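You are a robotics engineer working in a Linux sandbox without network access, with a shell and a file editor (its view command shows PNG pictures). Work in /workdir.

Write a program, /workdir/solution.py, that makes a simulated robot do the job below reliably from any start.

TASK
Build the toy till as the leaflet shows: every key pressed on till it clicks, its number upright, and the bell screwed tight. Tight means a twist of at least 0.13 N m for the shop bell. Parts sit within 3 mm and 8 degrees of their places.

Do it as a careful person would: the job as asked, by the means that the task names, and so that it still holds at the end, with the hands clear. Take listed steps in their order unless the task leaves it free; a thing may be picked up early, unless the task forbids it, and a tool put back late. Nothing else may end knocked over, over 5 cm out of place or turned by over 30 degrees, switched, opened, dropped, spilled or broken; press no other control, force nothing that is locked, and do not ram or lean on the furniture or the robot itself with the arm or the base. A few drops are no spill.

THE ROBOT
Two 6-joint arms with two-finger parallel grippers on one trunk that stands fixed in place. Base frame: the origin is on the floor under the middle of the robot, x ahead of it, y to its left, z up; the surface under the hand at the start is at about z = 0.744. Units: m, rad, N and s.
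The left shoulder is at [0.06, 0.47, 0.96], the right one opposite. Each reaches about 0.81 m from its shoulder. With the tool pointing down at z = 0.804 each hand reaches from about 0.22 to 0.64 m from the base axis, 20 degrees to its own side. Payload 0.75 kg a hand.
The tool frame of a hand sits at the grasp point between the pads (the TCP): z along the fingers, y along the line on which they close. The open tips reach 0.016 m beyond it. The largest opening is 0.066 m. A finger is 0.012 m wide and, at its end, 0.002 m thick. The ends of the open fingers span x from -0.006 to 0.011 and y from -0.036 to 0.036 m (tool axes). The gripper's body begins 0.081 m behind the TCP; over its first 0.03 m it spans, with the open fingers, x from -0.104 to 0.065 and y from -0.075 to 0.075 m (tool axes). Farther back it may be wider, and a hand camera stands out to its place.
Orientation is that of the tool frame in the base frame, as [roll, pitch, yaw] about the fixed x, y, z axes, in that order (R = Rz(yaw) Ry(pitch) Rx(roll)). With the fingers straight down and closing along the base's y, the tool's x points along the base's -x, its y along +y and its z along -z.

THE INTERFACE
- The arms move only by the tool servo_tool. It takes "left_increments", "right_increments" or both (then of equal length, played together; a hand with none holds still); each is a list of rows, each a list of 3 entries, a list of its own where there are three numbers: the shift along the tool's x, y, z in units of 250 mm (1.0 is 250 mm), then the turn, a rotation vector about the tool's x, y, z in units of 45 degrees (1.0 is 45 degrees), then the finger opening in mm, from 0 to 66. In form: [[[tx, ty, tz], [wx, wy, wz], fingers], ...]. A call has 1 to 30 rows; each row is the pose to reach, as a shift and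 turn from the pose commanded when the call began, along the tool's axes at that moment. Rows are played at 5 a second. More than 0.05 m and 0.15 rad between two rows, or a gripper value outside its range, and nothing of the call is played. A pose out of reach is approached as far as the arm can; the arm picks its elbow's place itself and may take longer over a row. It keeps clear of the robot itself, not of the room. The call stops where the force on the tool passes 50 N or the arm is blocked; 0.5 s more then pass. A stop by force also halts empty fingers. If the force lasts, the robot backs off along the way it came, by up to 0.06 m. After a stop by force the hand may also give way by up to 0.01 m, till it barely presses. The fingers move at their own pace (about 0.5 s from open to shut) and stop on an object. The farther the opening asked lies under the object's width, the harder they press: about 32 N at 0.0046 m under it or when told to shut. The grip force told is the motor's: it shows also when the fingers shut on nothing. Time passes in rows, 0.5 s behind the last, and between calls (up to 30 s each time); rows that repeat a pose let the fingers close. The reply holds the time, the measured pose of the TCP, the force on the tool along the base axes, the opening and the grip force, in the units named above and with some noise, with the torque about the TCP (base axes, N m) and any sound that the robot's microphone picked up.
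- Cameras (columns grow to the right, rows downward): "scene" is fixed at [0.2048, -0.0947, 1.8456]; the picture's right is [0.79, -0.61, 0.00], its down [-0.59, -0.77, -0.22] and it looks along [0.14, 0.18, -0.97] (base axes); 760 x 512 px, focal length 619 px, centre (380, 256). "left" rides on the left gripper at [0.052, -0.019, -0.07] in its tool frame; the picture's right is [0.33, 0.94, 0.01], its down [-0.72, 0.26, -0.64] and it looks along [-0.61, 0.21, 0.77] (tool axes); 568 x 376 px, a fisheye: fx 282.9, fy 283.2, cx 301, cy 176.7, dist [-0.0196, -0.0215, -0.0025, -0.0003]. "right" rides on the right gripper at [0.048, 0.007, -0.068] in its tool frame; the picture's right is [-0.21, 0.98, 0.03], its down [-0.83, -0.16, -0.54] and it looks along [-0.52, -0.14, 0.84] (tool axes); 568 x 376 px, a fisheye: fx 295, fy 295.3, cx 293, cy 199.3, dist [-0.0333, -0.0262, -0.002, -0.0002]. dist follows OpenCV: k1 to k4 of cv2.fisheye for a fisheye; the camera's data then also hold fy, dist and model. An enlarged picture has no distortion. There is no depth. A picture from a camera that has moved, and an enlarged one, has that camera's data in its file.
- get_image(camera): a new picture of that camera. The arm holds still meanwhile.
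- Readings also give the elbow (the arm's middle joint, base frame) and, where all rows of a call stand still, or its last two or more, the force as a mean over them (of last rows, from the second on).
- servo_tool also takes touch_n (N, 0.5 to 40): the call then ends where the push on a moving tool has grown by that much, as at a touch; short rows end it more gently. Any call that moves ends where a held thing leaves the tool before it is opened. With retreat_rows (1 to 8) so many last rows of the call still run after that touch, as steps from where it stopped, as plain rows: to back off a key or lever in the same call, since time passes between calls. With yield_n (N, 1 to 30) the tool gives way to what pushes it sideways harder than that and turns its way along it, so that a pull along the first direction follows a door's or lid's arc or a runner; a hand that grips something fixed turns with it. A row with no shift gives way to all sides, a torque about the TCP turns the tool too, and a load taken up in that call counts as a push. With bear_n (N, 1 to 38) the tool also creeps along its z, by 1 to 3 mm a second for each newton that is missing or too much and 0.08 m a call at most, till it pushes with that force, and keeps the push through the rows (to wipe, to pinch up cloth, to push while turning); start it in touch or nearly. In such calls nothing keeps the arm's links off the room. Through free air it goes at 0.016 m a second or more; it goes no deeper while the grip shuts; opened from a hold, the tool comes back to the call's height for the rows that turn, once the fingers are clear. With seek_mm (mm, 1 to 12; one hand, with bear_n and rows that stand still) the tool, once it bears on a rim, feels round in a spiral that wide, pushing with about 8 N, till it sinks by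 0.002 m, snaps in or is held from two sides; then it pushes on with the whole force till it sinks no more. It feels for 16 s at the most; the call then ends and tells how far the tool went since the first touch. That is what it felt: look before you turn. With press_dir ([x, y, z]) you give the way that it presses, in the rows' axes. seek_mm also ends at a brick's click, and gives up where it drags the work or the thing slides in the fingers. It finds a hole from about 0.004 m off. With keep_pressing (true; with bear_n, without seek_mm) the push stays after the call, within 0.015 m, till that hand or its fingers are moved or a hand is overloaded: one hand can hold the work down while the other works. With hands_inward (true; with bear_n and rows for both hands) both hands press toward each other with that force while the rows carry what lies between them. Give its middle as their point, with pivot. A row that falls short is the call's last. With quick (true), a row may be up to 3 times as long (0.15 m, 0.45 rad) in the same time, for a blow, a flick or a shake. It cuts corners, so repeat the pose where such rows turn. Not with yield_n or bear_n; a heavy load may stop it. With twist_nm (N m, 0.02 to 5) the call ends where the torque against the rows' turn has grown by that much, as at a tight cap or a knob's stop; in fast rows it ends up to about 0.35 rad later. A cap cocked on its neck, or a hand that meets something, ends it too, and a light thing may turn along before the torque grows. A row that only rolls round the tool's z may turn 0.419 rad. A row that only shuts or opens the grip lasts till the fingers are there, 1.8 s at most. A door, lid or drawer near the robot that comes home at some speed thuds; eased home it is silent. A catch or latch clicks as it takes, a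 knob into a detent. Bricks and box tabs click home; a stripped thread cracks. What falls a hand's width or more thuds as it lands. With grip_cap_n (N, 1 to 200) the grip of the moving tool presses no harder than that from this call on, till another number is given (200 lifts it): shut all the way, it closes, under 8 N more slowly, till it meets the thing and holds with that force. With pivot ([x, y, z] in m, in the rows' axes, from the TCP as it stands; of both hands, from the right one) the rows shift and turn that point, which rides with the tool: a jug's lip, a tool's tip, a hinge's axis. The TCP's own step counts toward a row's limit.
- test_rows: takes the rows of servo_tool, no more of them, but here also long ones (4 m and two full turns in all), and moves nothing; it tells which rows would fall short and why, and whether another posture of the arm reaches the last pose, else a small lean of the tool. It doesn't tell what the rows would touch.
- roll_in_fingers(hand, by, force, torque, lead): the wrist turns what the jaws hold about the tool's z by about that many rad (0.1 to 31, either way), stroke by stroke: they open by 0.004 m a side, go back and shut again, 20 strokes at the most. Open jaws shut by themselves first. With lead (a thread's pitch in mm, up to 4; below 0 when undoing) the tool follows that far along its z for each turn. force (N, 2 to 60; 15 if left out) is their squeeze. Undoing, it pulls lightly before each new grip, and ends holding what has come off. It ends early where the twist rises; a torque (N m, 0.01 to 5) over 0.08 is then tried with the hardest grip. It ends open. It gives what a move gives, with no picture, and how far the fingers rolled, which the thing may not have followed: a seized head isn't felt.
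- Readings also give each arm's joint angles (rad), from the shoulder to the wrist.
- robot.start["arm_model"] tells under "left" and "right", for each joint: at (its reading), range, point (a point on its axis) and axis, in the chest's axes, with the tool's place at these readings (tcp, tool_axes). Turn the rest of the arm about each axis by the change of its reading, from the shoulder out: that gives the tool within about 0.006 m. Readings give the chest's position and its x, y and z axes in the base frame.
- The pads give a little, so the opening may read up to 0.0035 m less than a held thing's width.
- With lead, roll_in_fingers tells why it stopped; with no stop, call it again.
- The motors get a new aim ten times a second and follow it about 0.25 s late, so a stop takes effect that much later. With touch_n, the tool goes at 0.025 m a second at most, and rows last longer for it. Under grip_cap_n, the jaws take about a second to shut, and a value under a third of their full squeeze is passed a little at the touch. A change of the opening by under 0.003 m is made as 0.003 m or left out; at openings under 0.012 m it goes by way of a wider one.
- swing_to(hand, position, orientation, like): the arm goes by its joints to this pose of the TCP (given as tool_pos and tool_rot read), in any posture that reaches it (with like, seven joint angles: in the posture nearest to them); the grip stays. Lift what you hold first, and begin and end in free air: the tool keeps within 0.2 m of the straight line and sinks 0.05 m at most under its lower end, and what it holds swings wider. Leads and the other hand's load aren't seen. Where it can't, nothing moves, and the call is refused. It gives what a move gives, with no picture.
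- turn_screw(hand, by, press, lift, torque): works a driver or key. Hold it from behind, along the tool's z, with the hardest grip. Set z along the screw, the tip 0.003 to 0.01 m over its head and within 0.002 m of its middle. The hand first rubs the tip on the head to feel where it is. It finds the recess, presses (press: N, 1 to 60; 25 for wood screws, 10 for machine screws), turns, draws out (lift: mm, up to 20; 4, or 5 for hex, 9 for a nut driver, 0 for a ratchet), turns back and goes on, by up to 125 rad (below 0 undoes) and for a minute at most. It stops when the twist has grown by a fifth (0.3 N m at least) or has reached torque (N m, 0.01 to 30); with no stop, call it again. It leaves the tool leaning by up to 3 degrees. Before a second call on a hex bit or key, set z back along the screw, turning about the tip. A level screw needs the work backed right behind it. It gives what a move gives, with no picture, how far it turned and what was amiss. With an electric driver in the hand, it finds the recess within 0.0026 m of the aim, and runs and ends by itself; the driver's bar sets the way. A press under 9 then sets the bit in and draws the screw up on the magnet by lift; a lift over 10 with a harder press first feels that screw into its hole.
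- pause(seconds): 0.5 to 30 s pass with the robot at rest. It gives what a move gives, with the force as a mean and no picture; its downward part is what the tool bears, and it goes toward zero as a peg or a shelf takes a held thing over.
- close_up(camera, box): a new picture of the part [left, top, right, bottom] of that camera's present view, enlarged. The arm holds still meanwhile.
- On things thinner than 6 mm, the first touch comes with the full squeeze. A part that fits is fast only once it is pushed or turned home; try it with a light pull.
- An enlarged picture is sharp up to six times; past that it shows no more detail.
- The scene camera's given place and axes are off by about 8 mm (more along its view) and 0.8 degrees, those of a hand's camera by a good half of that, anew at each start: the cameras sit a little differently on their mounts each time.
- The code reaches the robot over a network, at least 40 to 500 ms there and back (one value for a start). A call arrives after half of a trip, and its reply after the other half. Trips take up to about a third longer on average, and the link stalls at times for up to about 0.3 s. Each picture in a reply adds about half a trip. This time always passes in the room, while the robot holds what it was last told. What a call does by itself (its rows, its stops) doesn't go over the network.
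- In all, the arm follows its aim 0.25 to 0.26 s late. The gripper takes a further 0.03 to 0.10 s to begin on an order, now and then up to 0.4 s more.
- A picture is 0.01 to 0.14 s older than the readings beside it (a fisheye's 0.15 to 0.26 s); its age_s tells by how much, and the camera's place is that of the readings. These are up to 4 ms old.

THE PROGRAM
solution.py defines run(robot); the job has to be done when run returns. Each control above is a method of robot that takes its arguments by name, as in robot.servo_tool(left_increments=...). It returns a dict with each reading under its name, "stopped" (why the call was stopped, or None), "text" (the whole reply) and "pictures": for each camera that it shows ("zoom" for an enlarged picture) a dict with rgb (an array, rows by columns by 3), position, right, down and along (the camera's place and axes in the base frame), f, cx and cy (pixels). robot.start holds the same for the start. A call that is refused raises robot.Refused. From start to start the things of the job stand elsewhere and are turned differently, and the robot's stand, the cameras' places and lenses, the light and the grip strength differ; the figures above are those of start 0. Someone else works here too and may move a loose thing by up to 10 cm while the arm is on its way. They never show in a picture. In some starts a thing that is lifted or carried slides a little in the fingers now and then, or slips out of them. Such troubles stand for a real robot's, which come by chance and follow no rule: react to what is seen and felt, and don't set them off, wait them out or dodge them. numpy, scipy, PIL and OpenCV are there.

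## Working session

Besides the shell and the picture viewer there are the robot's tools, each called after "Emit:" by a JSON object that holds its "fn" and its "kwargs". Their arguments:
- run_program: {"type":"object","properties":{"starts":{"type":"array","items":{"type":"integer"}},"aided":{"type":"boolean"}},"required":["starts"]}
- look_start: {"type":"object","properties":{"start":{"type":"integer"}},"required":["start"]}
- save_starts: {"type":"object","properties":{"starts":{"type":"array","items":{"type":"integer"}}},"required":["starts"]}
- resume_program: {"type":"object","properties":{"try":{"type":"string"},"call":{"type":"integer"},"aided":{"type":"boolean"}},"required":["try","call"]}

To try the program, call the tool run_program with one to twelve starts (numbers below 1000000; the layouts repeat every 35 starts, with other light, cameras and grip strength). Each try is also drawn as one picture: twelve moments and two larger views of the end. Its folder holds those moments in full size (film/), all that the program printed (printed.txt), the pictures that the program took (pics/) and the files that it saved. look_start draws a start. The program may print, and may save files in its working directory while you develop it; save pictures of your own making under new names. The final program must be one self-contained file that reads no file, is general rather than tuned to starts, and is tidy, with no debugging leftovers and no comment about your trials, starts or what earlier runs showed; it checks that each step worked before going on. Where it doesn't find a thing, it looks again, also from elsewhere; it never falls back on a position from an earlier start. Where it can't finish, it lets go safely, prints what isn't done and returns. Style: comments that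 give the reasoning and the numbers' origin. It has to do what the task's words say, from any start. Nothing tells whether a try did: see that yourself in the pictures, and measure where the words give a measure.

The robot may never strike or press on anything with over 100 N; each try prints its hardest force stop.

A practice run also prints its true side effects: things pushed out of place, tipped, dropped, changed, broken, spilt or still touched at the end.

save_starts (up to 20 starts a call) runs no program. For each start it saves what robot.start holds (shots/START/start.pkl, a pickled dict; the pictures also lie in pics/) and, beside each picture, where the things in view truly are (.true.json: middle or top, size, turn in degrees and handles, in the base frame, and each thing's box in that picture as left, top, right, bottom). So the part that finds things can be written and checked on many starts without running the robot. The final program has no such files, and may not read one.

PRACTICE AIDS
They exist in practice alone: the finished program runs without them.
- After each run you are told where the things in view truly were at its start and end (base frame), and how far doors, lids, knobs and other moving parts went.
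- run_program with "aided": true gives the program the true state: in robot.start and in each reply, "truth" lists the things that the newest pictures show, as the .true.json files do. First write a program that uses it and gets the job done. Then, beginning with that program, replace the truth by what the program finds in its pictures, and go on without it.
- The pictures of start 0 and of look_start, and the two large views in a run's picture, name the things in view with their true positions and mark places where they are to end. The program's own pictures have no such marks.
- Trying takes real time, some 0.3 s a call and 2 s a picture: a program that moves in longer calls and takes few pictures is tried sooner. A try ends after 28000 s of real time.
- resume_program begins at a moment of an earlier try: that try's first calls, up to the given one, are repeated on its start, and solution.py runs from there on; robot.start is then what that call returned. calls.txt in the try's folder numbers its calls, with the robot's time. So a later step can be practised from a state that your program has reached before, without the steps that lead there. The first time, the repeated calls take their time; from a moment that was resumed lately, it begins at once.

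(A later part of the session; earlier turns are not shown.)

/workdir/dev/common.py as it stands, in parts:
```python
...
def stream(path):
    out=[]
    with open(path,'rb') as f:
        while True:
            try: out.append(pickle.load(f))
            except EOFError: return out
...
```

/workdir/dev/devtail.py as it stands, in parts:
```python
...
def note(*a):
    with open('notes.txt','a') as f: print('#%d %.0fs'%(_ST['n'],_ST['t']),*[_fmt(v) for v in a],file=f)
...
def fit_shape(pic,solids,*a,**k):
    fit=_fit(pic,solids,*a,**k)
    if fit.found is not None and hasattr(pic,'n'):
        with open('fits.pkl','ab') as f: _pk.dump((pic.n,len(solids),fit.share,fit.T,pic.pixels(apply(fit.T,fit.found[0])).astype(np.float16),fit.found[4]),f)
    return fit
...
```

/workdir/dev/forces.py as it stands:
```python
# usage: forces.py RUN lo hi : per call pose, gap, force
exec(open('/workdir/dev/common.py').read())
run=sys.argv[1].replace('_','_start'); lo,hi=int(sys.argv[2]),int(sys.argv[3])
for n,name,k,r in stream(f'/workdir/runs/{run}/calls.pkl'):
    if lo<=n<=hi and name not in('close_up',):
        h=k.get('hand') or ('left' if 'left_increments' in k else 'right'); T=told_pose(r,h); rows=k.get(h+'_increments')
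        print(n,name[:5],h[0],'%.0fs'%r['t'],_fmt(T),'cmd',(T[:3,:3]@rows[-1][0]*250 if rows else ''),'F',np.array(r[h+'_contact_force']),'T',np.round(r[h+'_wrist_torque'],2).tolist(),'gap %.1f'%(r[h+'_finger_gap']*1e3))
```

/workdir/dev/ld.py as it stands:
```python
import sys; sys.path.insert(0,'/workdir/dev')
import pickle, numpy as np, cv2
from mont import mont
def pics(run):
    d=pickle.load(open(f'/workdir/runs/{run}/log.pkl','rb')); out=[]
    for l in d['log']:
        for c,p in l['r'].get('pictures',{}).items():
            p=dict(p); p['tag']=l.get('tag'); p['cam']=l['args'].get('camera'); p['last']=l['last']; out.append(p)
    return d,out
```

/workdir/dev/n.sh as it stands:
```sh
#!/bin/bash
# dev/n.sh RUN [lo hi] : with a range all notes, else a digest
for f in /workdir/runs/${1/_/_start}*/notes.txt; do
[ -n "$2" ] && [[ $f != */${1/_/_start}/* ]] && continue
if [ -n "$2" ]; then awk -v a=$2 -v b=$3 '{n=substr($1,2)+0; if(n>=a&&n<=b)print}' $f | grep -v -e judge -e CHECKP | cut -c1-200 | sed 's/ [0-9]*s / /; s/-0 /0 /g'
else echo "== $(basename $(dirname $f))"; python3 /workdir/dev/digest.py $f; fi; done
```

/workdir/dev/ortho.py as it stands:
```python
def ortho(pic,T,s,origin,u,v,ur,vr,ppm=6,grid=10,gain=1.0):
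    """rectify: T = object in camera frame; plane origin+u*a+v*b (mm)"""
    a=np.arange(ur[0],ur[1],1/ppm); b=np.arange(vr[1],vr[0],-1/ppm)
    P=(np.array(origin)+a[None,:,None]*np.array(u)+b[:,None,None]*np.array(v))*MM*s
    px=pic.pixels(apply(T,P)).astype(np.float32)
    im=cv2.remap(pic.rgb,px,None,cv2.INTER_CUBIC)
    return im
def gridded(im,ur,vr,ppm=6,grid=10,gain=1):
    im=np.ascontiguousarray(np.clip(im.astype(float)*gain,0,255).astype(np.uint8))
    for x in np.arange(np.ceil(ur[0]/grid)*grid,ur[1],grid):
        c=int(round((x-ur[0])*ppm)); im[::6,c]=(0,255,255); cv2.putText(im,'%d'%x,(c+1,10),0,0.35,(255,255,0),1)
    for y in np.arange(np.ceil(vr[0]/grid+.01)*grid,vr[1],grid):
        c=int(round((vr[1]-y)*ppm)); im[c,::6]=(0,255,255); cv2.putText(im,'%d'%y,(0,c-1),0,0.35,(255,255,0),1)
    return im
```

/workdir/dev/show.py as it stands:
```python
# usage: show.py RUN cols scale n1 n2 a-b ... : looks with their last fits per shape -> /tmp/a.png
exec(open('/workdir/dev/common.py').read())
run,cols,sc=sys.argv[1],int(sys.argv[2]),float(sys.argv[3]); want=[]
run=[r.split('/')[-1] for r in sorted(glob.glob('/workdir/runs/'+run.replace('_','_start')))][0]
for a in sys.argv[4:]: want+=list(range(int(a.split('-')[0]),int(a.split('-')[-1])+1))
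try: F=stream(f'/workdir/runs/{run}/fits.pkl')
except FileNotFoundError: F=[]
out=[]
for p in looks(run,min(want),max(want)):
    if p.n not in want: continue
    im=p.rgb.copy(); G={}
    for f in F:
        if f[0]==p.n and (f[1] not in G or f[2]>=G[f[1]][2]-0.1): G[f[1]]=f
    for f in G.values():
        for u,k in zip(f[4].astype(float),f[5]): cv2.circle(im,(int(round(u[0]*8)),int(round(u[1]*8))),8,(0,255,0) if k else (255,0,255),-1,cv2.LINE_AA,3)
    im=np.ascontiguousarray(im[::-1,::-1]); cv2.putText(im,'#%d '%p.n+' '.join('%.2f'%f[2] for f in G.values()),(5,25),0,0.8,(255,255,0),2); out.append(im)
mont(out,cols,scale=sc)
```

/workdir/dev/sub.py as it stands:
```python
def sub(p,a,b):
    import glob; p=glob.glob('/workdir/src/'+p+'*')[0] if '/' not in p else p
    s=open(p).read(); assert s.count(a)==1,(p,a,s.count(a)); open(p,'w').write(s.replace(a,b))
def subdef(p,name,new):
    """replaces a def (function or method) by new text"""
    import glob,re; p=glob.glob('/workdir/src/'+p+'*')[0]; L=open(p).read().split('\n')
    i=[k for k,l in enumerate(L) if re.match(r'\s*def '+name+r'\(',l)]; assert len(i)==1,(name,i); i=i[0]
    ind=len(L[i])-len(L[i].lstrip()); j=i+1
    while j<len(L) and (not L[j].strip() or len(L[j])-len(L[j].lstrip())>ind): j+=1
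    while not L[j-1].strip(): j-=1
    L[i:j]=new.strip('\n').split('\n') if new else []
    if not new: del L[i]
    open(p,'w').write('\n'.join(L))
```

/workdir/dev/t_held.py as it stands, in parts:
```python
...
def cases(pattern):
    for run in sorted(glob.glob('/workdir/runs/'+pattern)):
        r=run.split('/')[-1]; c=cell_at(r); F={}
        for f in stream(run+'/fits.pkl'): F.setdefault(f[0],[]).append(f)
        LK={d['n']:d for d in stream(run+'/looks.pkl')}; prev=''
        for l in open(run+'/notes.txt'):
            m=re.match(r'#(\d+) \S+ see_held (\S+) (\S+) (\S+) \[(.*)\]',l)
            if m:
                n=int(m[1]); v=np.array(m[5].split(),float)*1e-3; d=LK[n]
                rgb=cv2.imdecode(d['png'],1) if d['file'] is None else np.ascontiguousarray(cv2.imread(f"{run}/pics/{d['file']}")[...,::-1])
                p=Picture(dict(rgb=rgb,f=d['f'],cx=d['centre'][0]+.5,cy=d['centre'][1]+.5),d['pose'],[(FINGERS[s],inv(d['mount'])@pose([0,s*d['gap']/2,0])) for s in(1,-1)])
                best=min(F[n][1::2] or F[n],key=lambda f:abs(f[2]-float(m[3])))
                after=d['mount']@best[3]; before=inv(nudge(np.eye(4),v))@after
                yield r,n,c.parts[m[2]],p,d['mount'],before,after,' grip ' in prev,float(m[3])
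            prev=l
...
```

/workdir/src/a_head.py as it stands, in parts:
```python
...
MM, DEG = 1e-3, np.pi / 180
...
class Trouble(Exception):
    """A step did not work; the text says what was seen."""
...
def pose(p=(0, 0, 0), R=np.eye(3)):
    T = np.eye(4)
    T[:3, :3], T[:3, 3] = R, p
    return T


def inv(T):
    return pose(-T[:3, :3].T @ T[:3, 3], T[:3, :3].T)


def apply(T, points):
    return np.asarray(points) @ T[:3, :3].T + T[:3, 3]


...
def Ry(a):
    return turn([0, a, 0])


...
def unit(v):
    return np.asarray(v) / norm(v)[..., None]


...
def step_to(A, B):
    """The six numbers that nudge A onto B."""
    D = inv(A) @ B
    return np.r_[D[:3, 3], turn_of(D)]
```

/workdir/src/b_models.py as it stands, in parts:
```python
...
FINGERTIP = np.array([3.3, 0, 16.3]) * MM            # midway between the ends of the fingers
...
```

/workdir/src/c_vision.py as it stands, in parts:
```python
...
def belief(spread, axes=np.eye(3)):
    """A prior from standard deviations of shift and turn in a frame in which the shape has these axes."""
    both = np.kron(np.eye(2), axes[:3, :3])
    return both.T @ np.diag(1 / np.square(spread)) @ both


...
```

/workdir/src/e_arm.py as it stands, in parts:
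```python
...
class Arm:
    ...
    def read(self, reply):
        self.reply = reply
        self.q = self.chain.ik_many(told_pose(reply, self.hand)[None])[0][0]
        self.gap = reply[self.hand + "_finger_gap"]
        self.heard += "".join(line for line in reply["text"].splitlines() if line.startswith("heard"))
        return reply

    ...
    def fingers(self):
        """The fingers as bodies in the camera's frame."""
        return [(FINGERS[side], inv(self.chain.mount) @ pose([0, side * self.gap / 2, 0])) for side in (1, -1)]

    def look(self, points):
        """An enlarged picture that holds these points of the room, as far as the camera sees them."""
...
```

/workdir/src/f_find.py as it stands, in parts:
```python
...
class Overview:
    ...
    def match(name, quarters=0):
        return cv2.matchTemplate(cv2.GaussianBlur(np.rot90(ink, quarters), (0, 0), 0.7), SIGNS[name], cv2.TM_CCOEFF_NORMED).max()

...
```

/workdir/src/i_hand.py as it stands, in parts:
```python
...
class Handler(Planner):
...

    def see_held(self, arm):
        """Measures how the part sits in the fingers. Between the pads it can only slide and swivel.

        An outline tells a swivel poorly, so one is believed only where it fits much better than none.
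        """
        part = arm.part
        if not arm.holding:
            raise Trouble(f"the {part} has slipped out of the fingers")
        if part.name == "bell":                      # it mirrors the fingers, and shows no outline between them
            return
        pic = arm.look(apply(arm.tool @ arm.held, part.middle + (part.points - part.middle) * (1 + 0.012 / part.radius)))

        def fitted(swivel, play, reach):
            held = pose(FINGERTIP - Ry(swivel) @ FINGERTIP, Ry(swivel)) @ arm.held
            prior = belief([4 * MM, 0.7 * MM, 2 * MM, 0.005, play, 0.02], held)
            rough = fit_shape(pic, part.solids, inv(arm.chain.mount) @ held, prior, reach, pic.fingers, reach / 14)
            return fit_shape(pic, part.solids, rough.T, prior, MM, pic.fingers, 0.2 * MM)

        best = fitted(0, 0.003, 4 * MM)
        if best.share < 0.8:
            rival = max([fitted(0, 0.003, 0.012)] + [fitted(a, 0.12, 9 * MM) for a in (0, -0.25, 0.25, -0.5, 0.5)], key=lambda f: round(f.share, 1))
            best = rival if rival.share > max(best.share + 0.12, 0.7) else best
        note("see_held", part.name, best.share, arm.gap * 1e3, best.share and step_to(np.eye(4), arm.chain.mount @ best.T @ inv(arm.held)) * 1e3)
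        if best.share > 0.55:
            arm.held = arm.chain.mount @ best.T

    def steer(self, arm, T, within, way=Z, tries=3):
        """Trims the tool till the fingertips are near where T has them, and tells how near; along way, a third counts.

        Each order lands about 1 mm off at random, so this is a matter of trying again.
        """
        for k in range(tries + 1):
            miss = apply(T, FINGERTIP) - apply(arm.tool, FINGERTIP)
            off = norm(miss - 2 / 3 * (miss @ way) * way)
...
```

View /tmp/a.png

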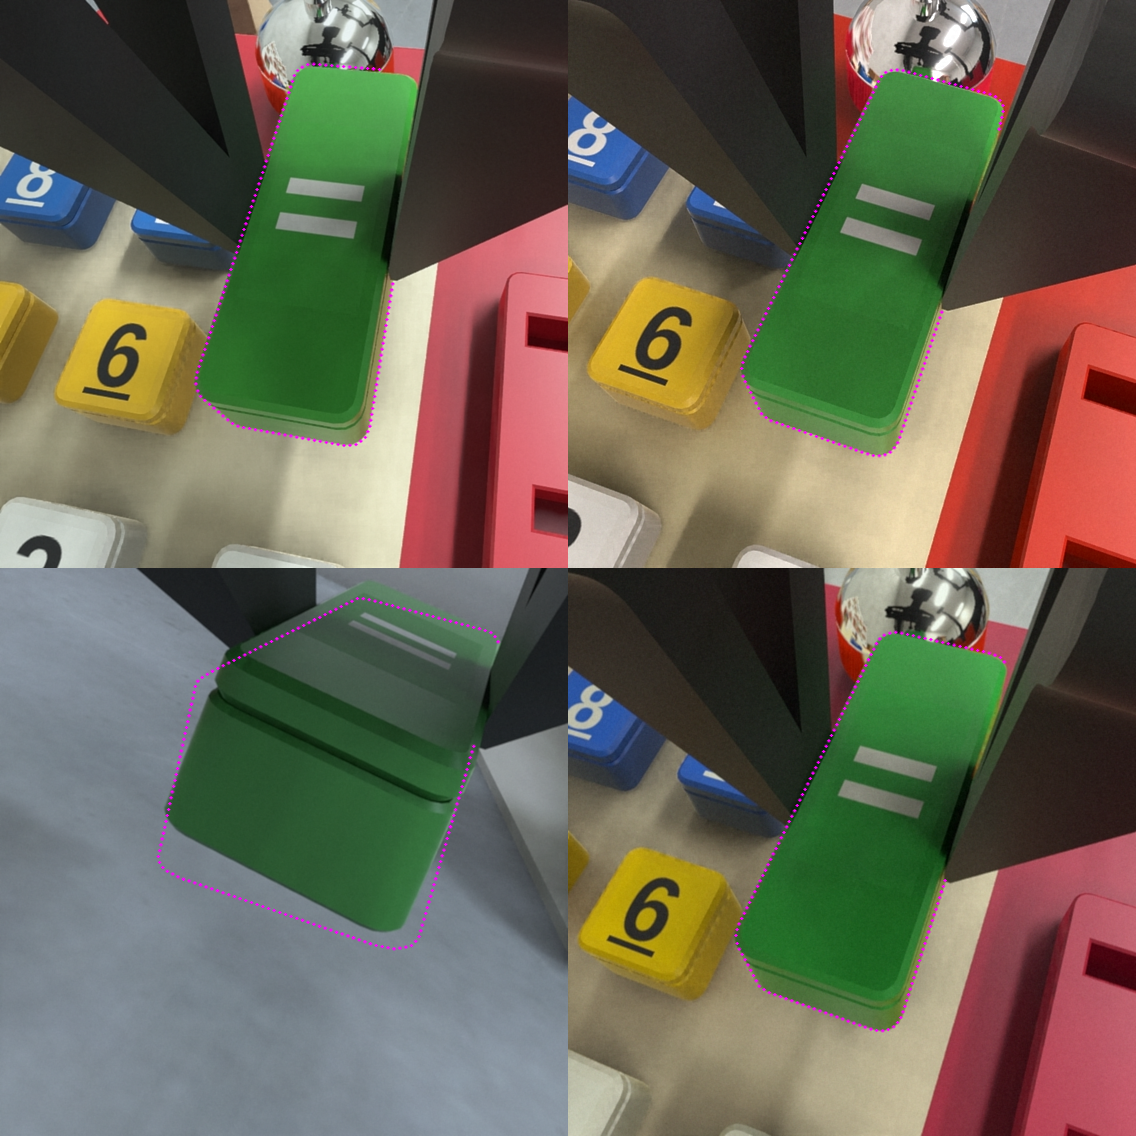

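```bash
cd /workdir && cat > /tmp/e.py <<'E'
exec(open('/workdir/dev/sub.py').read())
subdef('i_hand','see_held','''
    def see_held(self, arm):
        """Measures how the part sits in the fingers. Flat between the pads it can only slide and swivel.

        An outline tells a swivel poorly, and with more freedom still it may settle on a bevel's inner edges.
        So each freedom is given only where the fit is much the better for it.
        """
        part, mount = arm.part, arm.chain.mount
        if not arm.holding:
            raise Trouble(f"the {part} has slipped out of the fingers")
        if part.name == "bell":                      # it mirrors the fingers, and shows no outline between them
            return
        pic = arm.look(apply(arm.tool @ arm.held, part.middle + (part.points - part.middle) * (1 + 0.012 / part.radius)))
        ray = unit((apply(arm.held, part.middle) - mount[:3, 3]) * [1, 0, 1])

        def fitted(reach, depth=0.0, swivel=0.0, play=0.003, skew=0.0005):
            held = pose(FINGERTIP - Ry(swivel) @ FINGERTIP + depth * ray, Ry(swivel)) @ arm.held
            prior = belief([4 * MM, 0.04 * skew, 2 * MM, skew, play, skew], held)
            rough = fit_shape(pic, part.solids, inv(mount) @ held, prior, reach, pic.fingers, reach / 14)
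            return fit_shape(pic, part.solids, rough.T, prior, MM, pic.fingers, 0.2 * MM)

        best = fitted(4 * MM)
        if best.share < 0.9:
            best = max(best, fitted(3 * MM, -3 * MM), fitted(3 * MM, 3 * MM), key=lambda f: f.share)
        for enough, skew in ((0.8, 0.0005), (0.55, 0.02)):
            if best.share < enough:
                rival = max([fitted(0.012, skew=skew)] + [fitted(9 * MM, 0, a, 0.12, skew) for a in (0, -0.25, 0.25, -0.5, 0.5)],
                            key=lambda f: round(f.share, 1))
                best = rival if rival.share > max(best.share + 0.12, 0.7) else best
        note("see_held", part.name, best.share, arm.gap * 1e3, best.share and step_to(np.eye(4), mount @ best.T @ inv(arm.held)) * 1e3)
        if best.share > 0.55:
            arm.held = mount @ best.T
''')
E
python3 /tmp/e.py; for s in 36 60 61 63 64 65 66 67; do echo "== $s"; awk '/CHECKPOINT held drawer/{f=1} /poke/{f=0} f' runs/030_start$s/notes.txt | grep -E "feed|TROUBLE" | cut -d' ' -f1,4- | tr '\n' ' ' | cut -c1-900; echo; done
```

```text
== 36
#355 <-3.1 -51.8 -1.2 y-0.2 t1.0> #363 <-1.7 -49.5 1.1 y1.5 t0.3> #371 <-3.5 -51.9 -1.2 y-0.2 t0.7> #380 <-1.7 -49.4 1.1 y1.8 t0.3> #389 <-2.0 -50.0 1.5 y1.3 t0.4> #400 <-0.0 -46.8 0.7 y0.7 t0.6> #412 <-3.2 -51.9 -0.6 y-0.2 t0.6> #420 <-3.1 -50.9 0.6 y0.7 t0.1> #421 the drawer doesn't go into its seat #451 <-0.1 -45.8 0.4 y0.5 t0.1> #454 <-0.1 -19.6 0.2 y0.7 t0.4> #457 <-0.4 -0.2 0.2 y0.4 t0.2> 

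== 60
#361 <-0.1 -45.0 0.7 y0.0 t0.3> #364 <-0.3 -20.3 0.1 y0.2 t0.1> #367 <-0.2 0.7 0.5 y0.3 t0.4> 

== 61
#368 <1.4 -39.9 1.4 y0.1 t0.1> #371 <1.4 -20.2 0.4 y0.2 t0.1> #374 <1.5 -0.9 0.9 y0.3 t0.3> 

== 63
#386 <0.7 -41.5 -0.1 y-0.2 t0.9> #389 <0.1 -22.8 -0.1 y0.3 t0.3> #392 <0.9 -0.9 -0.3 y0.3 t0.5> 

== 64
#415 <1.9 -53.3 -0.8 y-0.0 t0.3> #427 <0.2 -54.1 4.0 y-0.0 t0.5> #436 <-0.4 -45.6 1.7 y0.2 t0.4> #439 <-0.5 -21.5 0.8 y0.1 t0.0> #442 <-0.3 -1.8 1.3 y0.2 t0.3> 

== 65
#310 <-0.8 -45.4 1.0 y2.0 t0.4> #318 <-0.4 -40.2 0.9 y0.2 t0.3> #321 <-0.4 -21.1 -0.7 y0.3 t0.4> #324 <0.2 0.6 0.5 y0.4 t0.5> 

== 66
#344 <-0.5 -43.8 1.0 y0.0 t0.5> #347 <-0.3 -20.8 -0.3 y-0.2 t0.2> #350 <-0.1 0.3 -0.3 y-0.1 t0.2> 

== 67
#463 <-0.3 -43.6 1.0 y0.1 t0.3> #466 <0.1 -20.9 -0.6 y0.2 t0.6> #469 <-0.1 -0.0 0.1 y0.2 t0.3> 
```

```bash
cd /workdir && dev/n.sh 030_36 343 372 | cut -c1-150; dev/n.sh 030_36 436 451 | cut -c1-150; python3 dev/forces.py 030_36 349 357; python3 dev/show.py 030_36 2 1 350 354 355 451
```

```text
#344 steer 1 [-1.7 1.2 0.25]
#345 grip drawer 52.9 53.4 31
#347 see_held drawer 0.86 52.9 [-0.53 0.01 0.94 11.7 0.93 7]
#349 see_till 0.92 [-0.59 -0.28 -0.84 3.8 0.18 3.5]
#350 see_held drawer 0.85 52.9 [-0.3 0.1 0.2 4.5 24.1 0.66]
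#352 see_till 0.93 [0.11 0.31 0.32 0.46 0.36 -0.18]
#352 steer 0 [0.32 0.34 0.23]
#354 see_till 0.94 [-0.45 2.6 0 -0.06 -0.39 4.4]
#355 see_held drawer 0.84 52.9 [-0.04 0.02 0.04 -3.3 3.3 -0.4]
#355 feed <-3.1 -51.8 -1.2 y-0.2 t1.0>
#357 see_till 0.91 [0.15 -0.49 -0.07 -0.48 -0.05 0.97]
#358 see_held drawer 0.87 52.9 [-0.05 0.02 0.33 -0.06 8.7 -0.57]
#360 see_till 0.94 [0.11 0.46 0.23 0.53 0.99 0.25]
#360 steer 0 [-0.5 -0.94 0.38]
#362 see_till 0.94 [-0.53 1.2 -0.35 0.14 -0.88 -8.8]
#363 see_held drawer 0.81 52.9 [0.05 0 -0.22 0.33 -5.8 0.48]
#363 feed <-1.7 -49.5 1.1 y1.5 t0.3>
#365 see_till 0.93 [0.04 -0.19 0.13 -0.37 0.5 0.16]
#366 see_held drawer 0.84 52.9 [-0.02 0 0.23 1.5 6.2 -0.39]
#368 see_till 0.94 [-0.03 -0.16 -0.11 0.25 -0.14 -0.62]
#368 steer 0 [-0.26 -0.7 -0.12]
#370 see_till 0.94 [-0.03 2.4 -0.02 -0.4 -0.07 5]
#371 see_held drawer 0.82 52.9 [0.01 0 -0.1 -1.5 -2.8 0.22]
#371 feed <-3.5 -51.9 -1.2 y-0.2 t0.7>
#438 steer 1 [0.57 0.67 0.83]
#439 grip drawer 52.9 53.4 31.1
#441 see_held drawer 0.92 52.9 [-0.74 0.18 1.3 3.3 1.9 -2]
#443 see_till 0.95 [-0.36 0.23 -1.8 -1.1 3.6 1.3]
#444 see_held drawer 0.83 52.9 [0.2 0.04 -0.23 9.5 2.9 1.2]
#446 see_till 0.95 [-0.22 0.18 0.12 0.1 0.88 0.93]
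#448 steer 2 [-0.59 0.91 -0.11]
#450 see_till 0.93 [-0.31 1.4 -0.13 0.1 -0.69 -5]
#451 see_held drawer 0.88 52.9 [0.03 0 0.18 -4.1 -1.6 -0.39]
#451 feed <-0.1 -45.8 0.4 y0.5 t0.1>
351 servo l 410s <377.3 160.1 776.5 y104.6 t176.2> cmd [  8.4 -22.3   3.5] F [-4.8  5.9  1.4] T [0.03, -0.03, -0.1] gap 52.9
353 servo l 412s <381.5 155.2 774.3 y104.4 t177.1> cmd [  3.5 -11.6   0.2] F [-7.2 10.2  2.9] T [0.0, -0.03, -0.13] gap 52.9
356 servo l 415s <377.5 168.6 773.8 y104.3 t176.9> cmd [-0.8 24.7  5.1] F [ 5.4 -5.5 -5.2] T [0.1, 0.06, 0.06] gap 52.9
```

View /tmp/a.png

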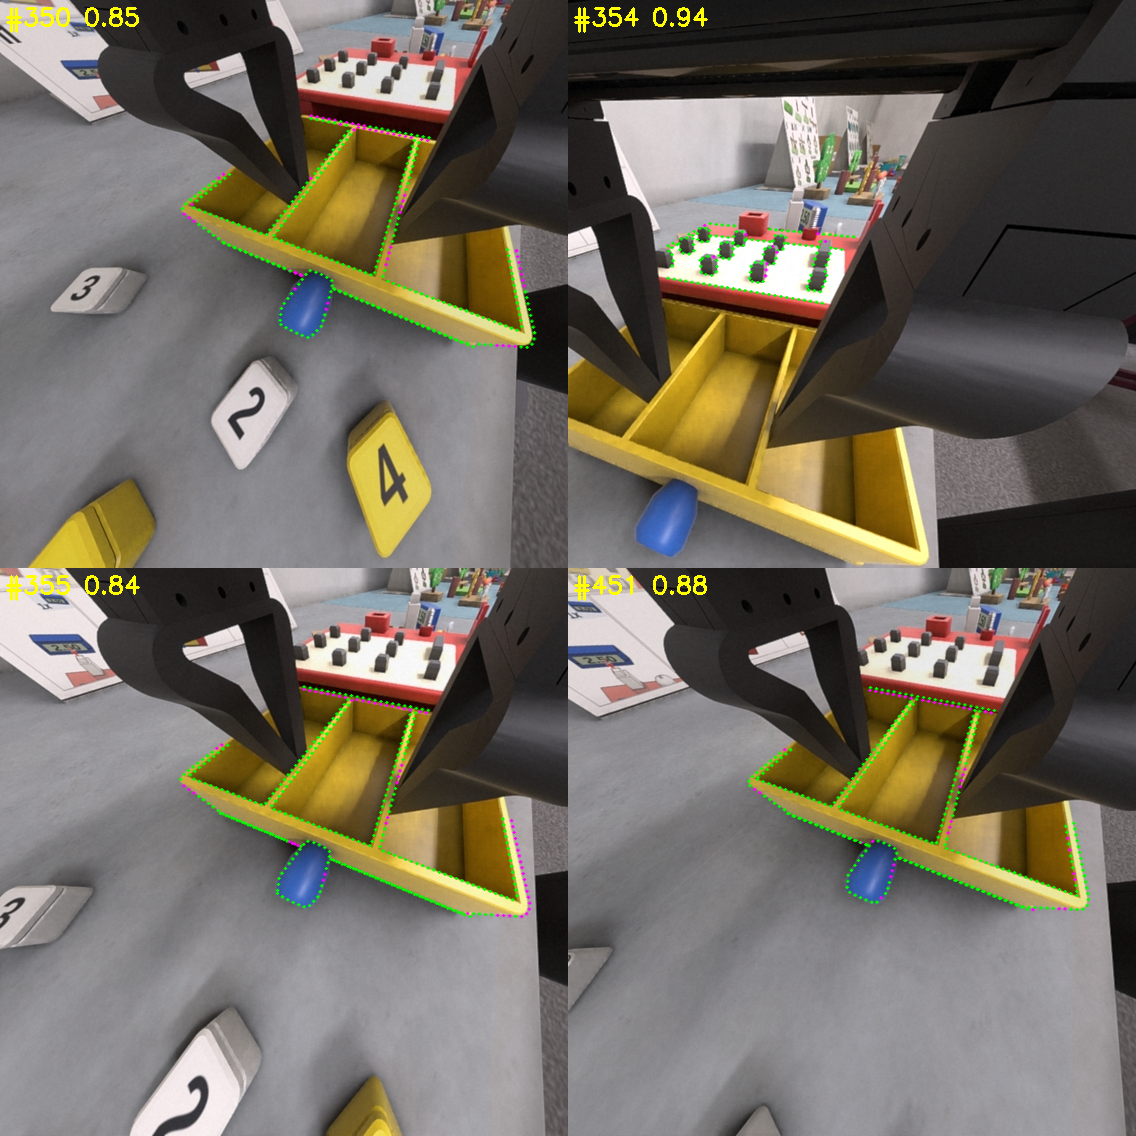

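```bash
cd /workdir && dev/n.sh 030_66 790 812 | cut -c1-170; python3 dev/forces.py 030_66 795 802; dev/n.sh 030_60 385 412 | cut -c1-170; sed -n '/def travel/,/def examine/p' src/g_cell.py
```

```text
#790 proud total 0.8 <-0.1 -0.0 -0.4 y0.2 t0.4>
#790 plan brown right 0.04 0.79 <419.2 -511.2 775.7 y109.4 t179.7> None
#794 coin silver [-0.19 -0.06 0.15] 0.78
#794 coin brown [-0.19 -0.5 -0.69] 0.96
#794 see_again brown 0.96 [0 -0.11 -0.11 -7.6 0.01 7.5]
#796 steer 0 [1.1 -1 -0.93]
#797 grip brown 4.2 5.2 33.3
#799 see_held brown 1 4.2 [-0.57 -0.1 0.93 -3.2 0.01 -5.3]
#799 TROUBLE row 7 steps farther than a row can; nothing moved
#801 see_held brown 1 4.2 [-0.37 -0.14 0.67 0.51 0.01 -2.7]
#804 see_held brown 1 4.2 [-0.13 -0.05 0.31 2.3 0 -0.72]
#811 find_till_again 0.88 <378.2 -25.2 738.8 y-167.0 t0.4>
#811 plan brown right 0.02 0.76 <390.2 -177.5 771.5 y-129.8 t179.7> None
795 servo r 1193s <420.7 -509.3 825.5 y105.3 t178.9> cmd [0. 0. 0.] F [0.4 0.1 2.5] T [0.04, 0.08, 0.04] gap 29.1
796 servo r 1195s <421.8 -508.5 777.2 y105.3 t178.6> cmd [ -0.    1.5 -49.6] F [ 2.2 -0.3  3. ] T [-0.02, 0.1, -0.06] gap 29.1
797 servo r 1196s <421.5 -508.6 776.8 y105.4 t178.5> cmd [0. 0. 0.] F [ 0.  -0.3  2.7] T [0.05, 0.07, -0.04] gap 4.2
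798 servo r 1198s <421.4 -508.8 821.4 y105.4 t178.4> cmd [ 8.3  0.9 56.3] F [-0.9 -0.8 -5.5] T [0.01, -0.11, 0.05] gap 4.2
800 servo r 1201s <421.4 -509.1 850.8 y105.4 t178.4> cmd [ 0.1 -0.2 30. ] F [-0.9  0.  -4.5] T [0.05, -0.11, 0.02] gap 4.2
802 servo r 1204s <420.5 -245.5 924.5 y-160.4 t178.7> cmd [-267.6  -19.2   64.7] F [-8.  -4.4 -1.3] T [0.04, -0.07, -0.08] gap 4.2
#387 see_again bell 1 [0.18 0.91 0 0 0 7.4]
#389 steer 0 [0.91 -0.73 -0.11]
#390 grip bell 35.5 36.4 32.7
#394 see_till 0.88 [0.13 -0.11 0.63 1.8 -6.9 1.8]
#396 see_till 0.89 [0 -0.13 -0.49 -2.2 8 -0.59]
#396 steer 0 [-0.05 -0.27 -2.1]
#397 slide_in bell 2 <-0.5 -0.3 1.0 y74.7 t0.3>
#402 see_till 0.93 [-0.17 -0.1 0.49 0.66 -9.1 2.4]
#403 proud bell 0.96 <0.1 0.3 1.4 y-0.0 t2.8>
#403 TROUBLE no hand reaches the bell
#407 find_till_again 1 <379.5 34.0 740.4 y-165.2 t0.5>
#408 see_till 0.96 [-0.17 0.26 -0.26 4.5 0.94 -0.19]
#409 proud bell 0.99 <-0.3 -0.1 4.1 y0.1 t2.3>
#412 see_till 0.94 [0.28 -0.4 -0.28 4.9 -9 0.92]
    def travel(self, arm, target, speed=0.3):
        """Takes the tool, with what it holds, to a pose: by the lowest arch that clears everything."""
        if self.busy not in (None, arm.hand):
            other = self.arms[self.busy]
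            self.travel(other, other.chain.fk(REST))
        self.busy = arm.hand
        if not arm.aim_known:
            arm.swing(arm.near(raised(arm.tool, 0.01)))
        points = np.vstack([arm.hull(arm.gap)] + ([apply(arm.held, edge_points(arm.part.solids[:1]))] if arm.part else []))
        heights = cv2.dilate(np.maximum(self.heights([arm.part]), self.clutter), disc(8 * MM))
        ends, best = (arm.tool, target), (np.inf, None)
        for rise in np.arange(0, 0.27, 0.03):
            top = min(T[2, 3] for T in ends) + rise
            stops = [arm.angles] + [arm.near(raised(T, max(0, top - T[2, 3]))) for T in ends] + [arm.near(target)]
            path = np.vstack([np.linspace(a, b, 2 + int(np.abs(a - b).max() / 0.04)) for a, b in zip(stops, stops[1:])])
            clouds = np.array([apply(arm.chain.fk(q), points) for q in path])
            dips = np.maximum(heights[cells_of(clouds)] + 15 * MM - clouds[..., 2], 0).sum(1)
            # Near its two ends the tool may be as close to things as it is at these.
            near_end = np.min([norm(clouds[..., :2] - clouds[k, :, :2]).max(1) for k in (0, -1)], 0) < 6 * MM
            best = min(best, (np.max(dips * ~near_end) + 0.01 * rise, stops), key=lambda b: b[0])
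            if best[0] <= 0.01 * rise:
                break
        arm.check(arm.follow([[stop] for stop in best[1][1:]], speed))

    def view_from(self, arm, point, distance, spin=0.0, side=0.0, lean=-10 * DEG):
        """Takes an empty hand to where it sees the point, leaning no more than its reach needs."""
        views = np.array([lookout(arm, point, distance, lean + more * DEG, spin, side) for more in range(0, 70, 4)])
        clouds = np.array([apply(T, arm.hull(OPEN)) for T in views])
        heights = cv2.dilate(np.maximum(self.heights(), self.clutter), disc(0.015))
        ok = arm.chain.ik_many(views, 0.01)[1] & np.all(clouds[..., 2] > heights[cells_of(clouds)] + 0.02, 1)
        if ok.any():
            arm.opening = OPEN
            self.travel(arm, views[ok][0])
        return ok.any()

    def nearest_arm(self, point):
        return min(self.arms.values(), key=lambda arm: norm(point - arm.chain.shoulder) - 0.1 * (arm.hand == self.busy))

    def examine(self, arm, spot, length, candidates, fallen):
```

```bash
cd /workdir && python3 dev/forces.py 030_61 498 512; python3 dev/forces.py 030_61 627 646;  python3 dev/forces.py 030_61 757 810 | grep -v pause; python3 dev/show.py 030_61 3 0.7 497 634 767
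```

```text
498 servo r 600s <405.7 -55.8 806.2 y28.0 t176.9> cmd [ 1.1 -2.8 -2.3] F [ 1.2  2.9 -0.7] T [-0.11, -0.03, -0.09] gap 46.9
499 servo r 601s <405.7 -55.0 806.2 y28.0 t176.7> cmd [-3.   4.1  2. ] F [ 1.7  1.1 -1.1] T [0.03, -0.01, 0.13] gap 46.9
500 servo r 603s <406.1 -54.6 806.2 y28.0 t176.7> cmd [0. 0. 0.] F [4.8 5.5 0.6] T [-0.12, 0.04, 0.08] gap 32.1
501 servo r 604s <406.2 -54.6 806.0 y28.1 t176.5> cmd [ -2.1  -7.1 -14.6] F [4.9 4.8 7.7] T [-0.1, 0.12, 0.07] gap 32.1
502 servo r 608s <406.1 -54.5 805.9 y-23.2 t176.6> cmd [0. 0. 0.] F [3.1 4.2 6. ] T [0.02, 0.04, 0.09] gap 32.1
503 servo r 612s <406.4 -56.0 805.1 y-75.0 t176.8> cmd [0. 0. 0.] F [-2.1 -3.1  3.6] T [0.16, -0.08, 0.21] gap 31.6
504 servo r 616s <403.4 -59.1 800.6 y-126.2 t177.6> cmd [0. 0. 0.] F [-1.3 -2.3  0.3] T [0.01, -0.1, -0.05] gap 0.0
505 servo r 616s <402.1 -61.1 794.0 y-126.0 t177.8> cmd [ -7.8  -9.9 -24.9] F [-0.5 -0.1 13.4] T [0.06, 0.11, -0.09] gap 0.0
506 servo r 618s <402.1 -61.1 794.0 y-126.0 t177.8> cmd [0. 0. 0.] F [-3.7 -3.4 13.7] T [0.03, -0.07, -0.08] gap 0.0
507 pause r 618s <402.1 -61.1 794.0 y-126.0 t177.8> cmd  F [-3.1 -4.3 13. ] T [0.05, -0.08, -0.06] gap 0.0
508 pause r 620s <402.1 -61.1 794.0 y-126.0 t177.8> cmd  F [-3.1 -4.9 12. ] T [0.04, -0.07, -0.04] gap 0.0
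509 servo r 620s <402.1 -61.0 793.9 y-126.0 t177.8> cmd [0. 0. 0.] F [ 3.1  2.9 14.8] T [-0.16, 0.1, 0.09] gap 0.0
510 pause r 622s <402.2 -61.0 793.9 y-126.0 t177.8> cmd  F [ 3.1  2.7 13.7] T [-0.11, 0.1, 0.12] gap 0.0
511 pause r 623s <402.2 -61.0 793.9 y-126.0 t177.8> cmd  F [ 2.5  3.6 14. ] T [-0.13, 0.11, 0.07] gap 0.0
512 servo r 624s <402.2 -61.0 794.0 y-126.0 t177.8> cmd [0. 0. 0.] F [ 2.4  3.7 13.7] T [-0.13, 0.13, 0.06] gap 0.0
627 servo r 741s <403.7 -64.1 794.3 y-136.9 t177.4> cmd [0. 0. 0.] F [1.5 0.4 1. ] T [0.0, -0.07, -0.05] gap 46.7
628 servo r 743s <402.7 -65.3 820.8 y-137.0 t177.4> cmd [ 5.3 -0.3 39. ] F [ 0.   1.  -5.1] T [0.05, -0.09, -0.09] gap 46.7
629 swing r 744s <402.9 -65.2 830.7 y-137.1 t177.4> cmd  F [ 0.9  0.9 -3.9] T [0.05, -0.09, -0.07] gap 46.7
630 servo r 747s <407.3 -54.4 862.1 y15.1 t176.5> cmd [-5.3 -7.5 15.9] F [-1.5 -2.7  1. ] T [0.01, 0.09, -0.12] gap 46.7
631 servo r 749s <406.2 -54.1 839.9 y27.8 t176.3> cmd [ -1.4  -2.3 -27.4] F [-1.3  0.5  1.7] T [-0.04, 0.09, -0.13] gap 46.7
632 servo r 750s <405.8 -54.3 839.5 y27.8 t176.4> cmd [ 3.7  1.5 10.9] F [ 2.   1.7 -0.7] T [-0.07, 0.05, -0.03] gap 46.7
635 servo r 753s <415.2 -38.3 805.9 y28.0 t176.6> cmd [  5.9  17.4 -40.4] F [-6.4 -8.9  1.3] T [0.0, -0.11, 0.03] gap 46.7
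636 servo r 754s <415.2 -38.1 805.9 y28.0 t176.7> cmd [0. 0. 0.] F [2.  1.3 3.7] T [-0.13, 0.13, -0.06] gap 32.1
637 servo r 755s <415.2 -38.2 805.8 y28.0 t176.7> cmd [-1.4 -6.6 -8.9] F [-4.2 -3.6  7.7] T [0.08, -0.08, 0.05] gap 32.1
638 servo r 756s <415.1 -38.4 804.8 y25.2 t176.7> cmd [0. 0. 0.] F [-2.8 -1.2 -1.7] T [-0.13, -0.08, -0.26] gap 32.1
639 servo r 757s <415.7 -38.2 803.9 y25.3 t176.8> cmd [ -8.3 -10.4 -27.3] F [-2.1 -2.1 15.2] T [0.06, 0.01, -0.2] gap 32.1
640 servo r 758s <415.7 -38.1 803.9 y25.3 t176.8> cmd [0. 0. 0.] F [ 2.7  3.8 14. ] T [-0.03, 0.08, -0.13] gap 32.1
641 pause r 759s <415.7 -38.1 803.9 y25.3 t176.8> cmd  F [ 2.6  3.5 15.3] T [-0.05, 0.09, -0.21] gap 32.1
642 pause r 760s <415.7 -38.1 803.9 y25.3 t176.8> cmd  F [ 2.7  4.  15. ] T [-0.06, 0.07, -0.16] gap 32.1
643 servo r 761s <415.6 -38.2 803.9 y25.3 t176.9> cmd [0. 0. 0.] F [ 0.1 -0.2 15.4] T [0.1, -0.01, -0.04] gap 32.1
644 pause r 762s <415.6 -38.2 803.9 y25.3 t176.9> cmd  F [-1.2 -0.9 15.1] T [0.07, -0.02, -0.09] gap 32.1
645 pause r 763s <415.6 -38.2 803.9 y25.3 t176.9> cmd  F [-0.5  0.2 15.3] T [0.04, 0.03, -0.06] gap 32.1
646 servo r 764s <415.6 -38.2 803.8 y25.3 t176.9> cmd [0. 0. 0.] F [-2.3 -1.7 14.5] T [0.13, -0.02, -0.04] gap 32.1
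757 servo r 878s <414.3 -38.8 799.9 y15.2 t176.7> cmd [0. 0. 0.] F [ 4.9  6.3 11.8] T [-0.05, -0.02, 0.25] gap 31.6
760 servo r 881s <414.2 -39.0 800.1 y15.3 t176.7> cmd [ 6.3  9.2 23. ] F [3.8 5.1 0.6] T [0.0, -0.13, -0.18] gap 31.6
761 servo r 882s <413.9 -39.2 800.2 y15.5 t176.7> cmd [0. 0. 0.] F [ 3.2  5.7 -1.7] T [0.03, -0.11, -0.06] gap 47.8
762 servo r 883s <413.5 -39.5 828.9 y15.8 t177.0> cmd [ 2.1  2.5 39.9] F [ 3.   2.8 -3.3] T [0.08, -0.08, -0.03] gap 47.8
763 swing r 884s <414.0 -39.1 837.5 y15.8 t177.0> cmd  F [ 1.5  0.5 -4.1] T [0.1, 0.01, -0.01] gap 47.8
764 servo r 887s <414.5 -39.0 834.4 y28.1 t176.7> cmd [ -0.   -5.4 -21. ] F [-4.5 -5.7  1.2] T [0.09, -0.03, -0.05] gap 47.8
765 servo r 888s <414.9 -38.5 834.5 y28.0 t176.6> cmd [0.2 3.  8.1] F [-1.9 -1.9 -0.8] T [0.04, -0.04, 0.11] gap 47.8
768 servo r 890s <415.2 -38.0 807.2 y28.1 t176.6> cmd [ -0.5  -4.1 -37.8] F [1.3 0.4 2.2] T [-0.09, 0.02, 0.01] gap 47.8
769 servo r 892s <413.9 -38.8 806.0 y28.0 t176.8> cmd [ 0.6  4.3 15. ] F [ 0.7  0.8 -2.1] T [-0.05, 0.06, 0.0] gap 47.8
770 servo r 893s <414.4 -38.1 807.0 y28.0 t176.7> cmd [ 2.1 -1.5  0.1] F [-2.1 -2.4 -1.2] T [0.1, -0.02, 0.04] gap 47.8
771 servo r 894s <414.4 -38.1 807.0 y28.0 t176.7> cmd [ 0.2 -0.4 -0.3] F [ 1.4  0.  -2.3] T [-0.03, 0.03, 0.07] gap 47.8
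772 servo r 896s <414.9 -38.0 807.0 y28.0 t176.7> cmd [0. 0. 0.] F [ 6.3  9.4 -0.1] T [-0.17, 0.08, 0.06] gap 32.3
773 servo r 897s <414.9 -37.9 806.8 y28.0 t176.7> cmd [ -6.7  -3.9 -20.9] F [-0.8 -2.1  9.3] T [0.03, 0.01, -0.03] gap 32.3
774 servo r 898s <413.7 -38.5 805.4 y11.8 t176.7> cmd [0. 0. 0.] F [-2.2 -1.9  0.2] T [0.0, -0.11, -0.22] gap 31.6
775 servo r 899s <413.6 -38.4 803.7 y12.0 t176.7> cmd [ -8.4 -10.5 -27.4] F [ 2.9  5.8 15.6] T [-0.03, 0.11, -0.13] gap 31.8
776 servo r 900s <413.6 -38.4 803.6 y12.0 t176.7> cmd [0. 0. 0.] F [-2.3 -2.6 14.6] T [0.16, -0.08, 0.0] gap 31.6
779 servo r 903s <413.6 -38.4 803.5 y12.0 t176.7> cmd [0. 0. 0.] F [-2.3 -2.6 14. ] T [0.13, -0.03, -0.02] gap 31.6
782 servo r 906s <413.9 -38.4 803.0 y12.0 t176.7> cmd [0. 0. 0.] F [ 4.3  4.9 15.5] T [-0.05, 0.17, 0.13] gap 31.6
785 servo r 910s <413.9 -38.4 802.9 y11.7 t176.8> cmd [0. 0. 0.] F [-0.8 -2.9 13.7] T [0.17, -0.04, 0.18] gap 31.6
788 servo r 913s <413.8 -38.5 802.8 y11.6 t176.8> cmd [0. 0. 0.] F [-2.  -2.3 13.2] T [0.13, -0.04, 0.23] gap 31.6
791 servo r 916s <413.8 -38.4 802.6 y11.2 t176.7> cmd [0. 0. 0.] F [ 4.8  4.5 13.9] T [-0.04, 0.17, 0.19] gap 31.6
794 servo r 919s <413.8 -38.4 802.6 y11.1 t176.7> cmd [0. 0. 0.] F [ 4.2  3.9 13.8] T [-0.01, 0.12, 0.13] gap 31.6
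797 servo r 922s <413.7 -38.5 802.1 y10.9 t176.6> cmd [0. 0. 0.] F [ 5.8  6.8 15.1] T [-0.11, 0.04, 0.23] gap 31.6
800 servo r 925s <413.6 -38.5 802.0 y10.9 t176.7> cmd [0. 0. 0.] F [ 4.9  5.1 14. ] T [-0.1, 0.08, 0.26] gap 31.6
803 servo r 928s <413.5 -38.5 801.7 y10.1 t176.6> cmd [0. 0. 0.] F [ 4.6  4.4 13.5] T [-0.03, 0.18, 0.28] gap 31.6
806 servo r 931s <413.5 -38.5 801.7 y10.0 t176.6> cmd [0. 0. 0.] F [ 3.9  4.9 14. ] T [-0.02, 0.19, 0.17] gap 31.6
809 servo r 934s <413.5 -38.5 801.6 y9.9 t176.6> cmd [0. 0. 0.] F [ 4.8  6.5 13.3] T [-0.11, 0.03, 0.29] gap 31.6
```

View /tmp/a.png

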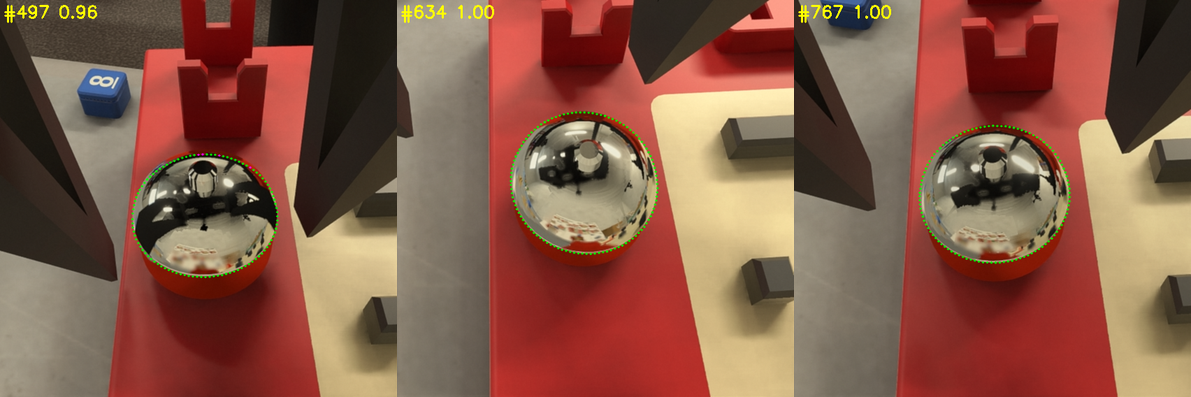

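```bash
cd /workdir && cat > dev/t_bell.py <<'E'
exec(open('/workdir/dev/common.py').read())
import re
for run in sorted(glob.glob('/workdir/runs/'+sys.argv[1]+'*')):
    C={c[0]:c for c in stream(run+'/calls.pkl')}; last=-9; s=''
    for l in open(run+'/notes.txt'):
        m=re.match(r'#(\d+) \S+ tighten \[(.*)\] (\S+)',l)
        if m:
            n=int(m[1]); h='left' if 'left_increments' in C[n-2][2] else 'right'; r=C[n][3]; q=r[h+'_joint angles'][6]; z=r[h+'_tool_pos'][2]
            if n-last>3: q0,z0=q,z; k=0; s+='\n'+run[-3:]+' idle %s stop=%s: '%(m[3],str(C[n-4][3]['stopped'])[-28:])
            k+=1
            if k<12 or k%4==0: s+='%.0f/%.2f '%(abs(q-q0)*1e3,np.mean(np.array(m[2].split(),float)))
            last=n
    print(s[1:])
E
python3 dev/t_bell.py 030
```

```text
t36 idle 0.11 stop=pose is now the measured one: 0/-0.22 2/-0.01 1/0.18 1/0.16 10/0.26 10/0.24 10/0.29 12/0.30 20/0.42 
t60 idle 0.1 stop=pose is now the measured one: 0/-0.14 0/-0.09 0/0.09 0/0.08 4/0.29 4/0.29 16/0.31 16/0.29 19/0.29 24/0.45 
t61 idle 0.11 stop=pose is now the measured one: 0/-0.06 0/0.09 0/0.07 11/0.11 11/0.11 27/0.08 28/0.10 28/0.11 39/0.15 40/0.10 49/0.15 49/0.13 68/0.09 91/0.16 107/0.12 124/0.13 147/0.16 171/0.09 189/0.19 
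t61 idle 0.11 stop=pose is now the measured one: 0/-0.17 0/-0.06 0/-0.07 5/0.02 12/0.04 15/0.04 21/0.06 26/0.05 31/0.02 36/0.10 43/0.06 50/0.03 66/0.05 89/0.07 110/0.07 129/0.11 143/0.08 158/0.14 183/0.24 
t61 idle 0.11 stop=pose is now the measured one: 0/-0.01 0/-0.03 0/0.11 7/0.20 9/0.19 18/0.18 19/0.15 21/0.22 23/0.23 39/0.26 39/0.19 40/0.27 
t63 idle 0.11 stop=pose is now the measured one: 0/-0.12 0/0.01 3/0.15 5/0.11 5/0.20 12/0.26 21/0.21 23/0.23 28/0.30 28/0.29 35/0.33 
t64 idle 0.11 stop=pose is now the measured one: 0/-0.18 0/0.01 0/0.13 0/0.13 1/0.35 
t65 idle 0.12 stop=None: 0/0.09 0/0.06 7/0.21 9/0.15 18/0.24 21/0.18 23/0.29 25/0.20 32/0.30 35/0.25 39/0.26 46/0.37 
t66 idle 0.11 stop=pose is now the measured one: 0/-0.10 0/0.08 0/0.22 0/0.24 4/0.35 
t67 idle 0.1 stop=pose is now the measured one: 0/-0.07 2/-0.01 2/0.17 7/0.20 7/0.20 10/0.37 
```

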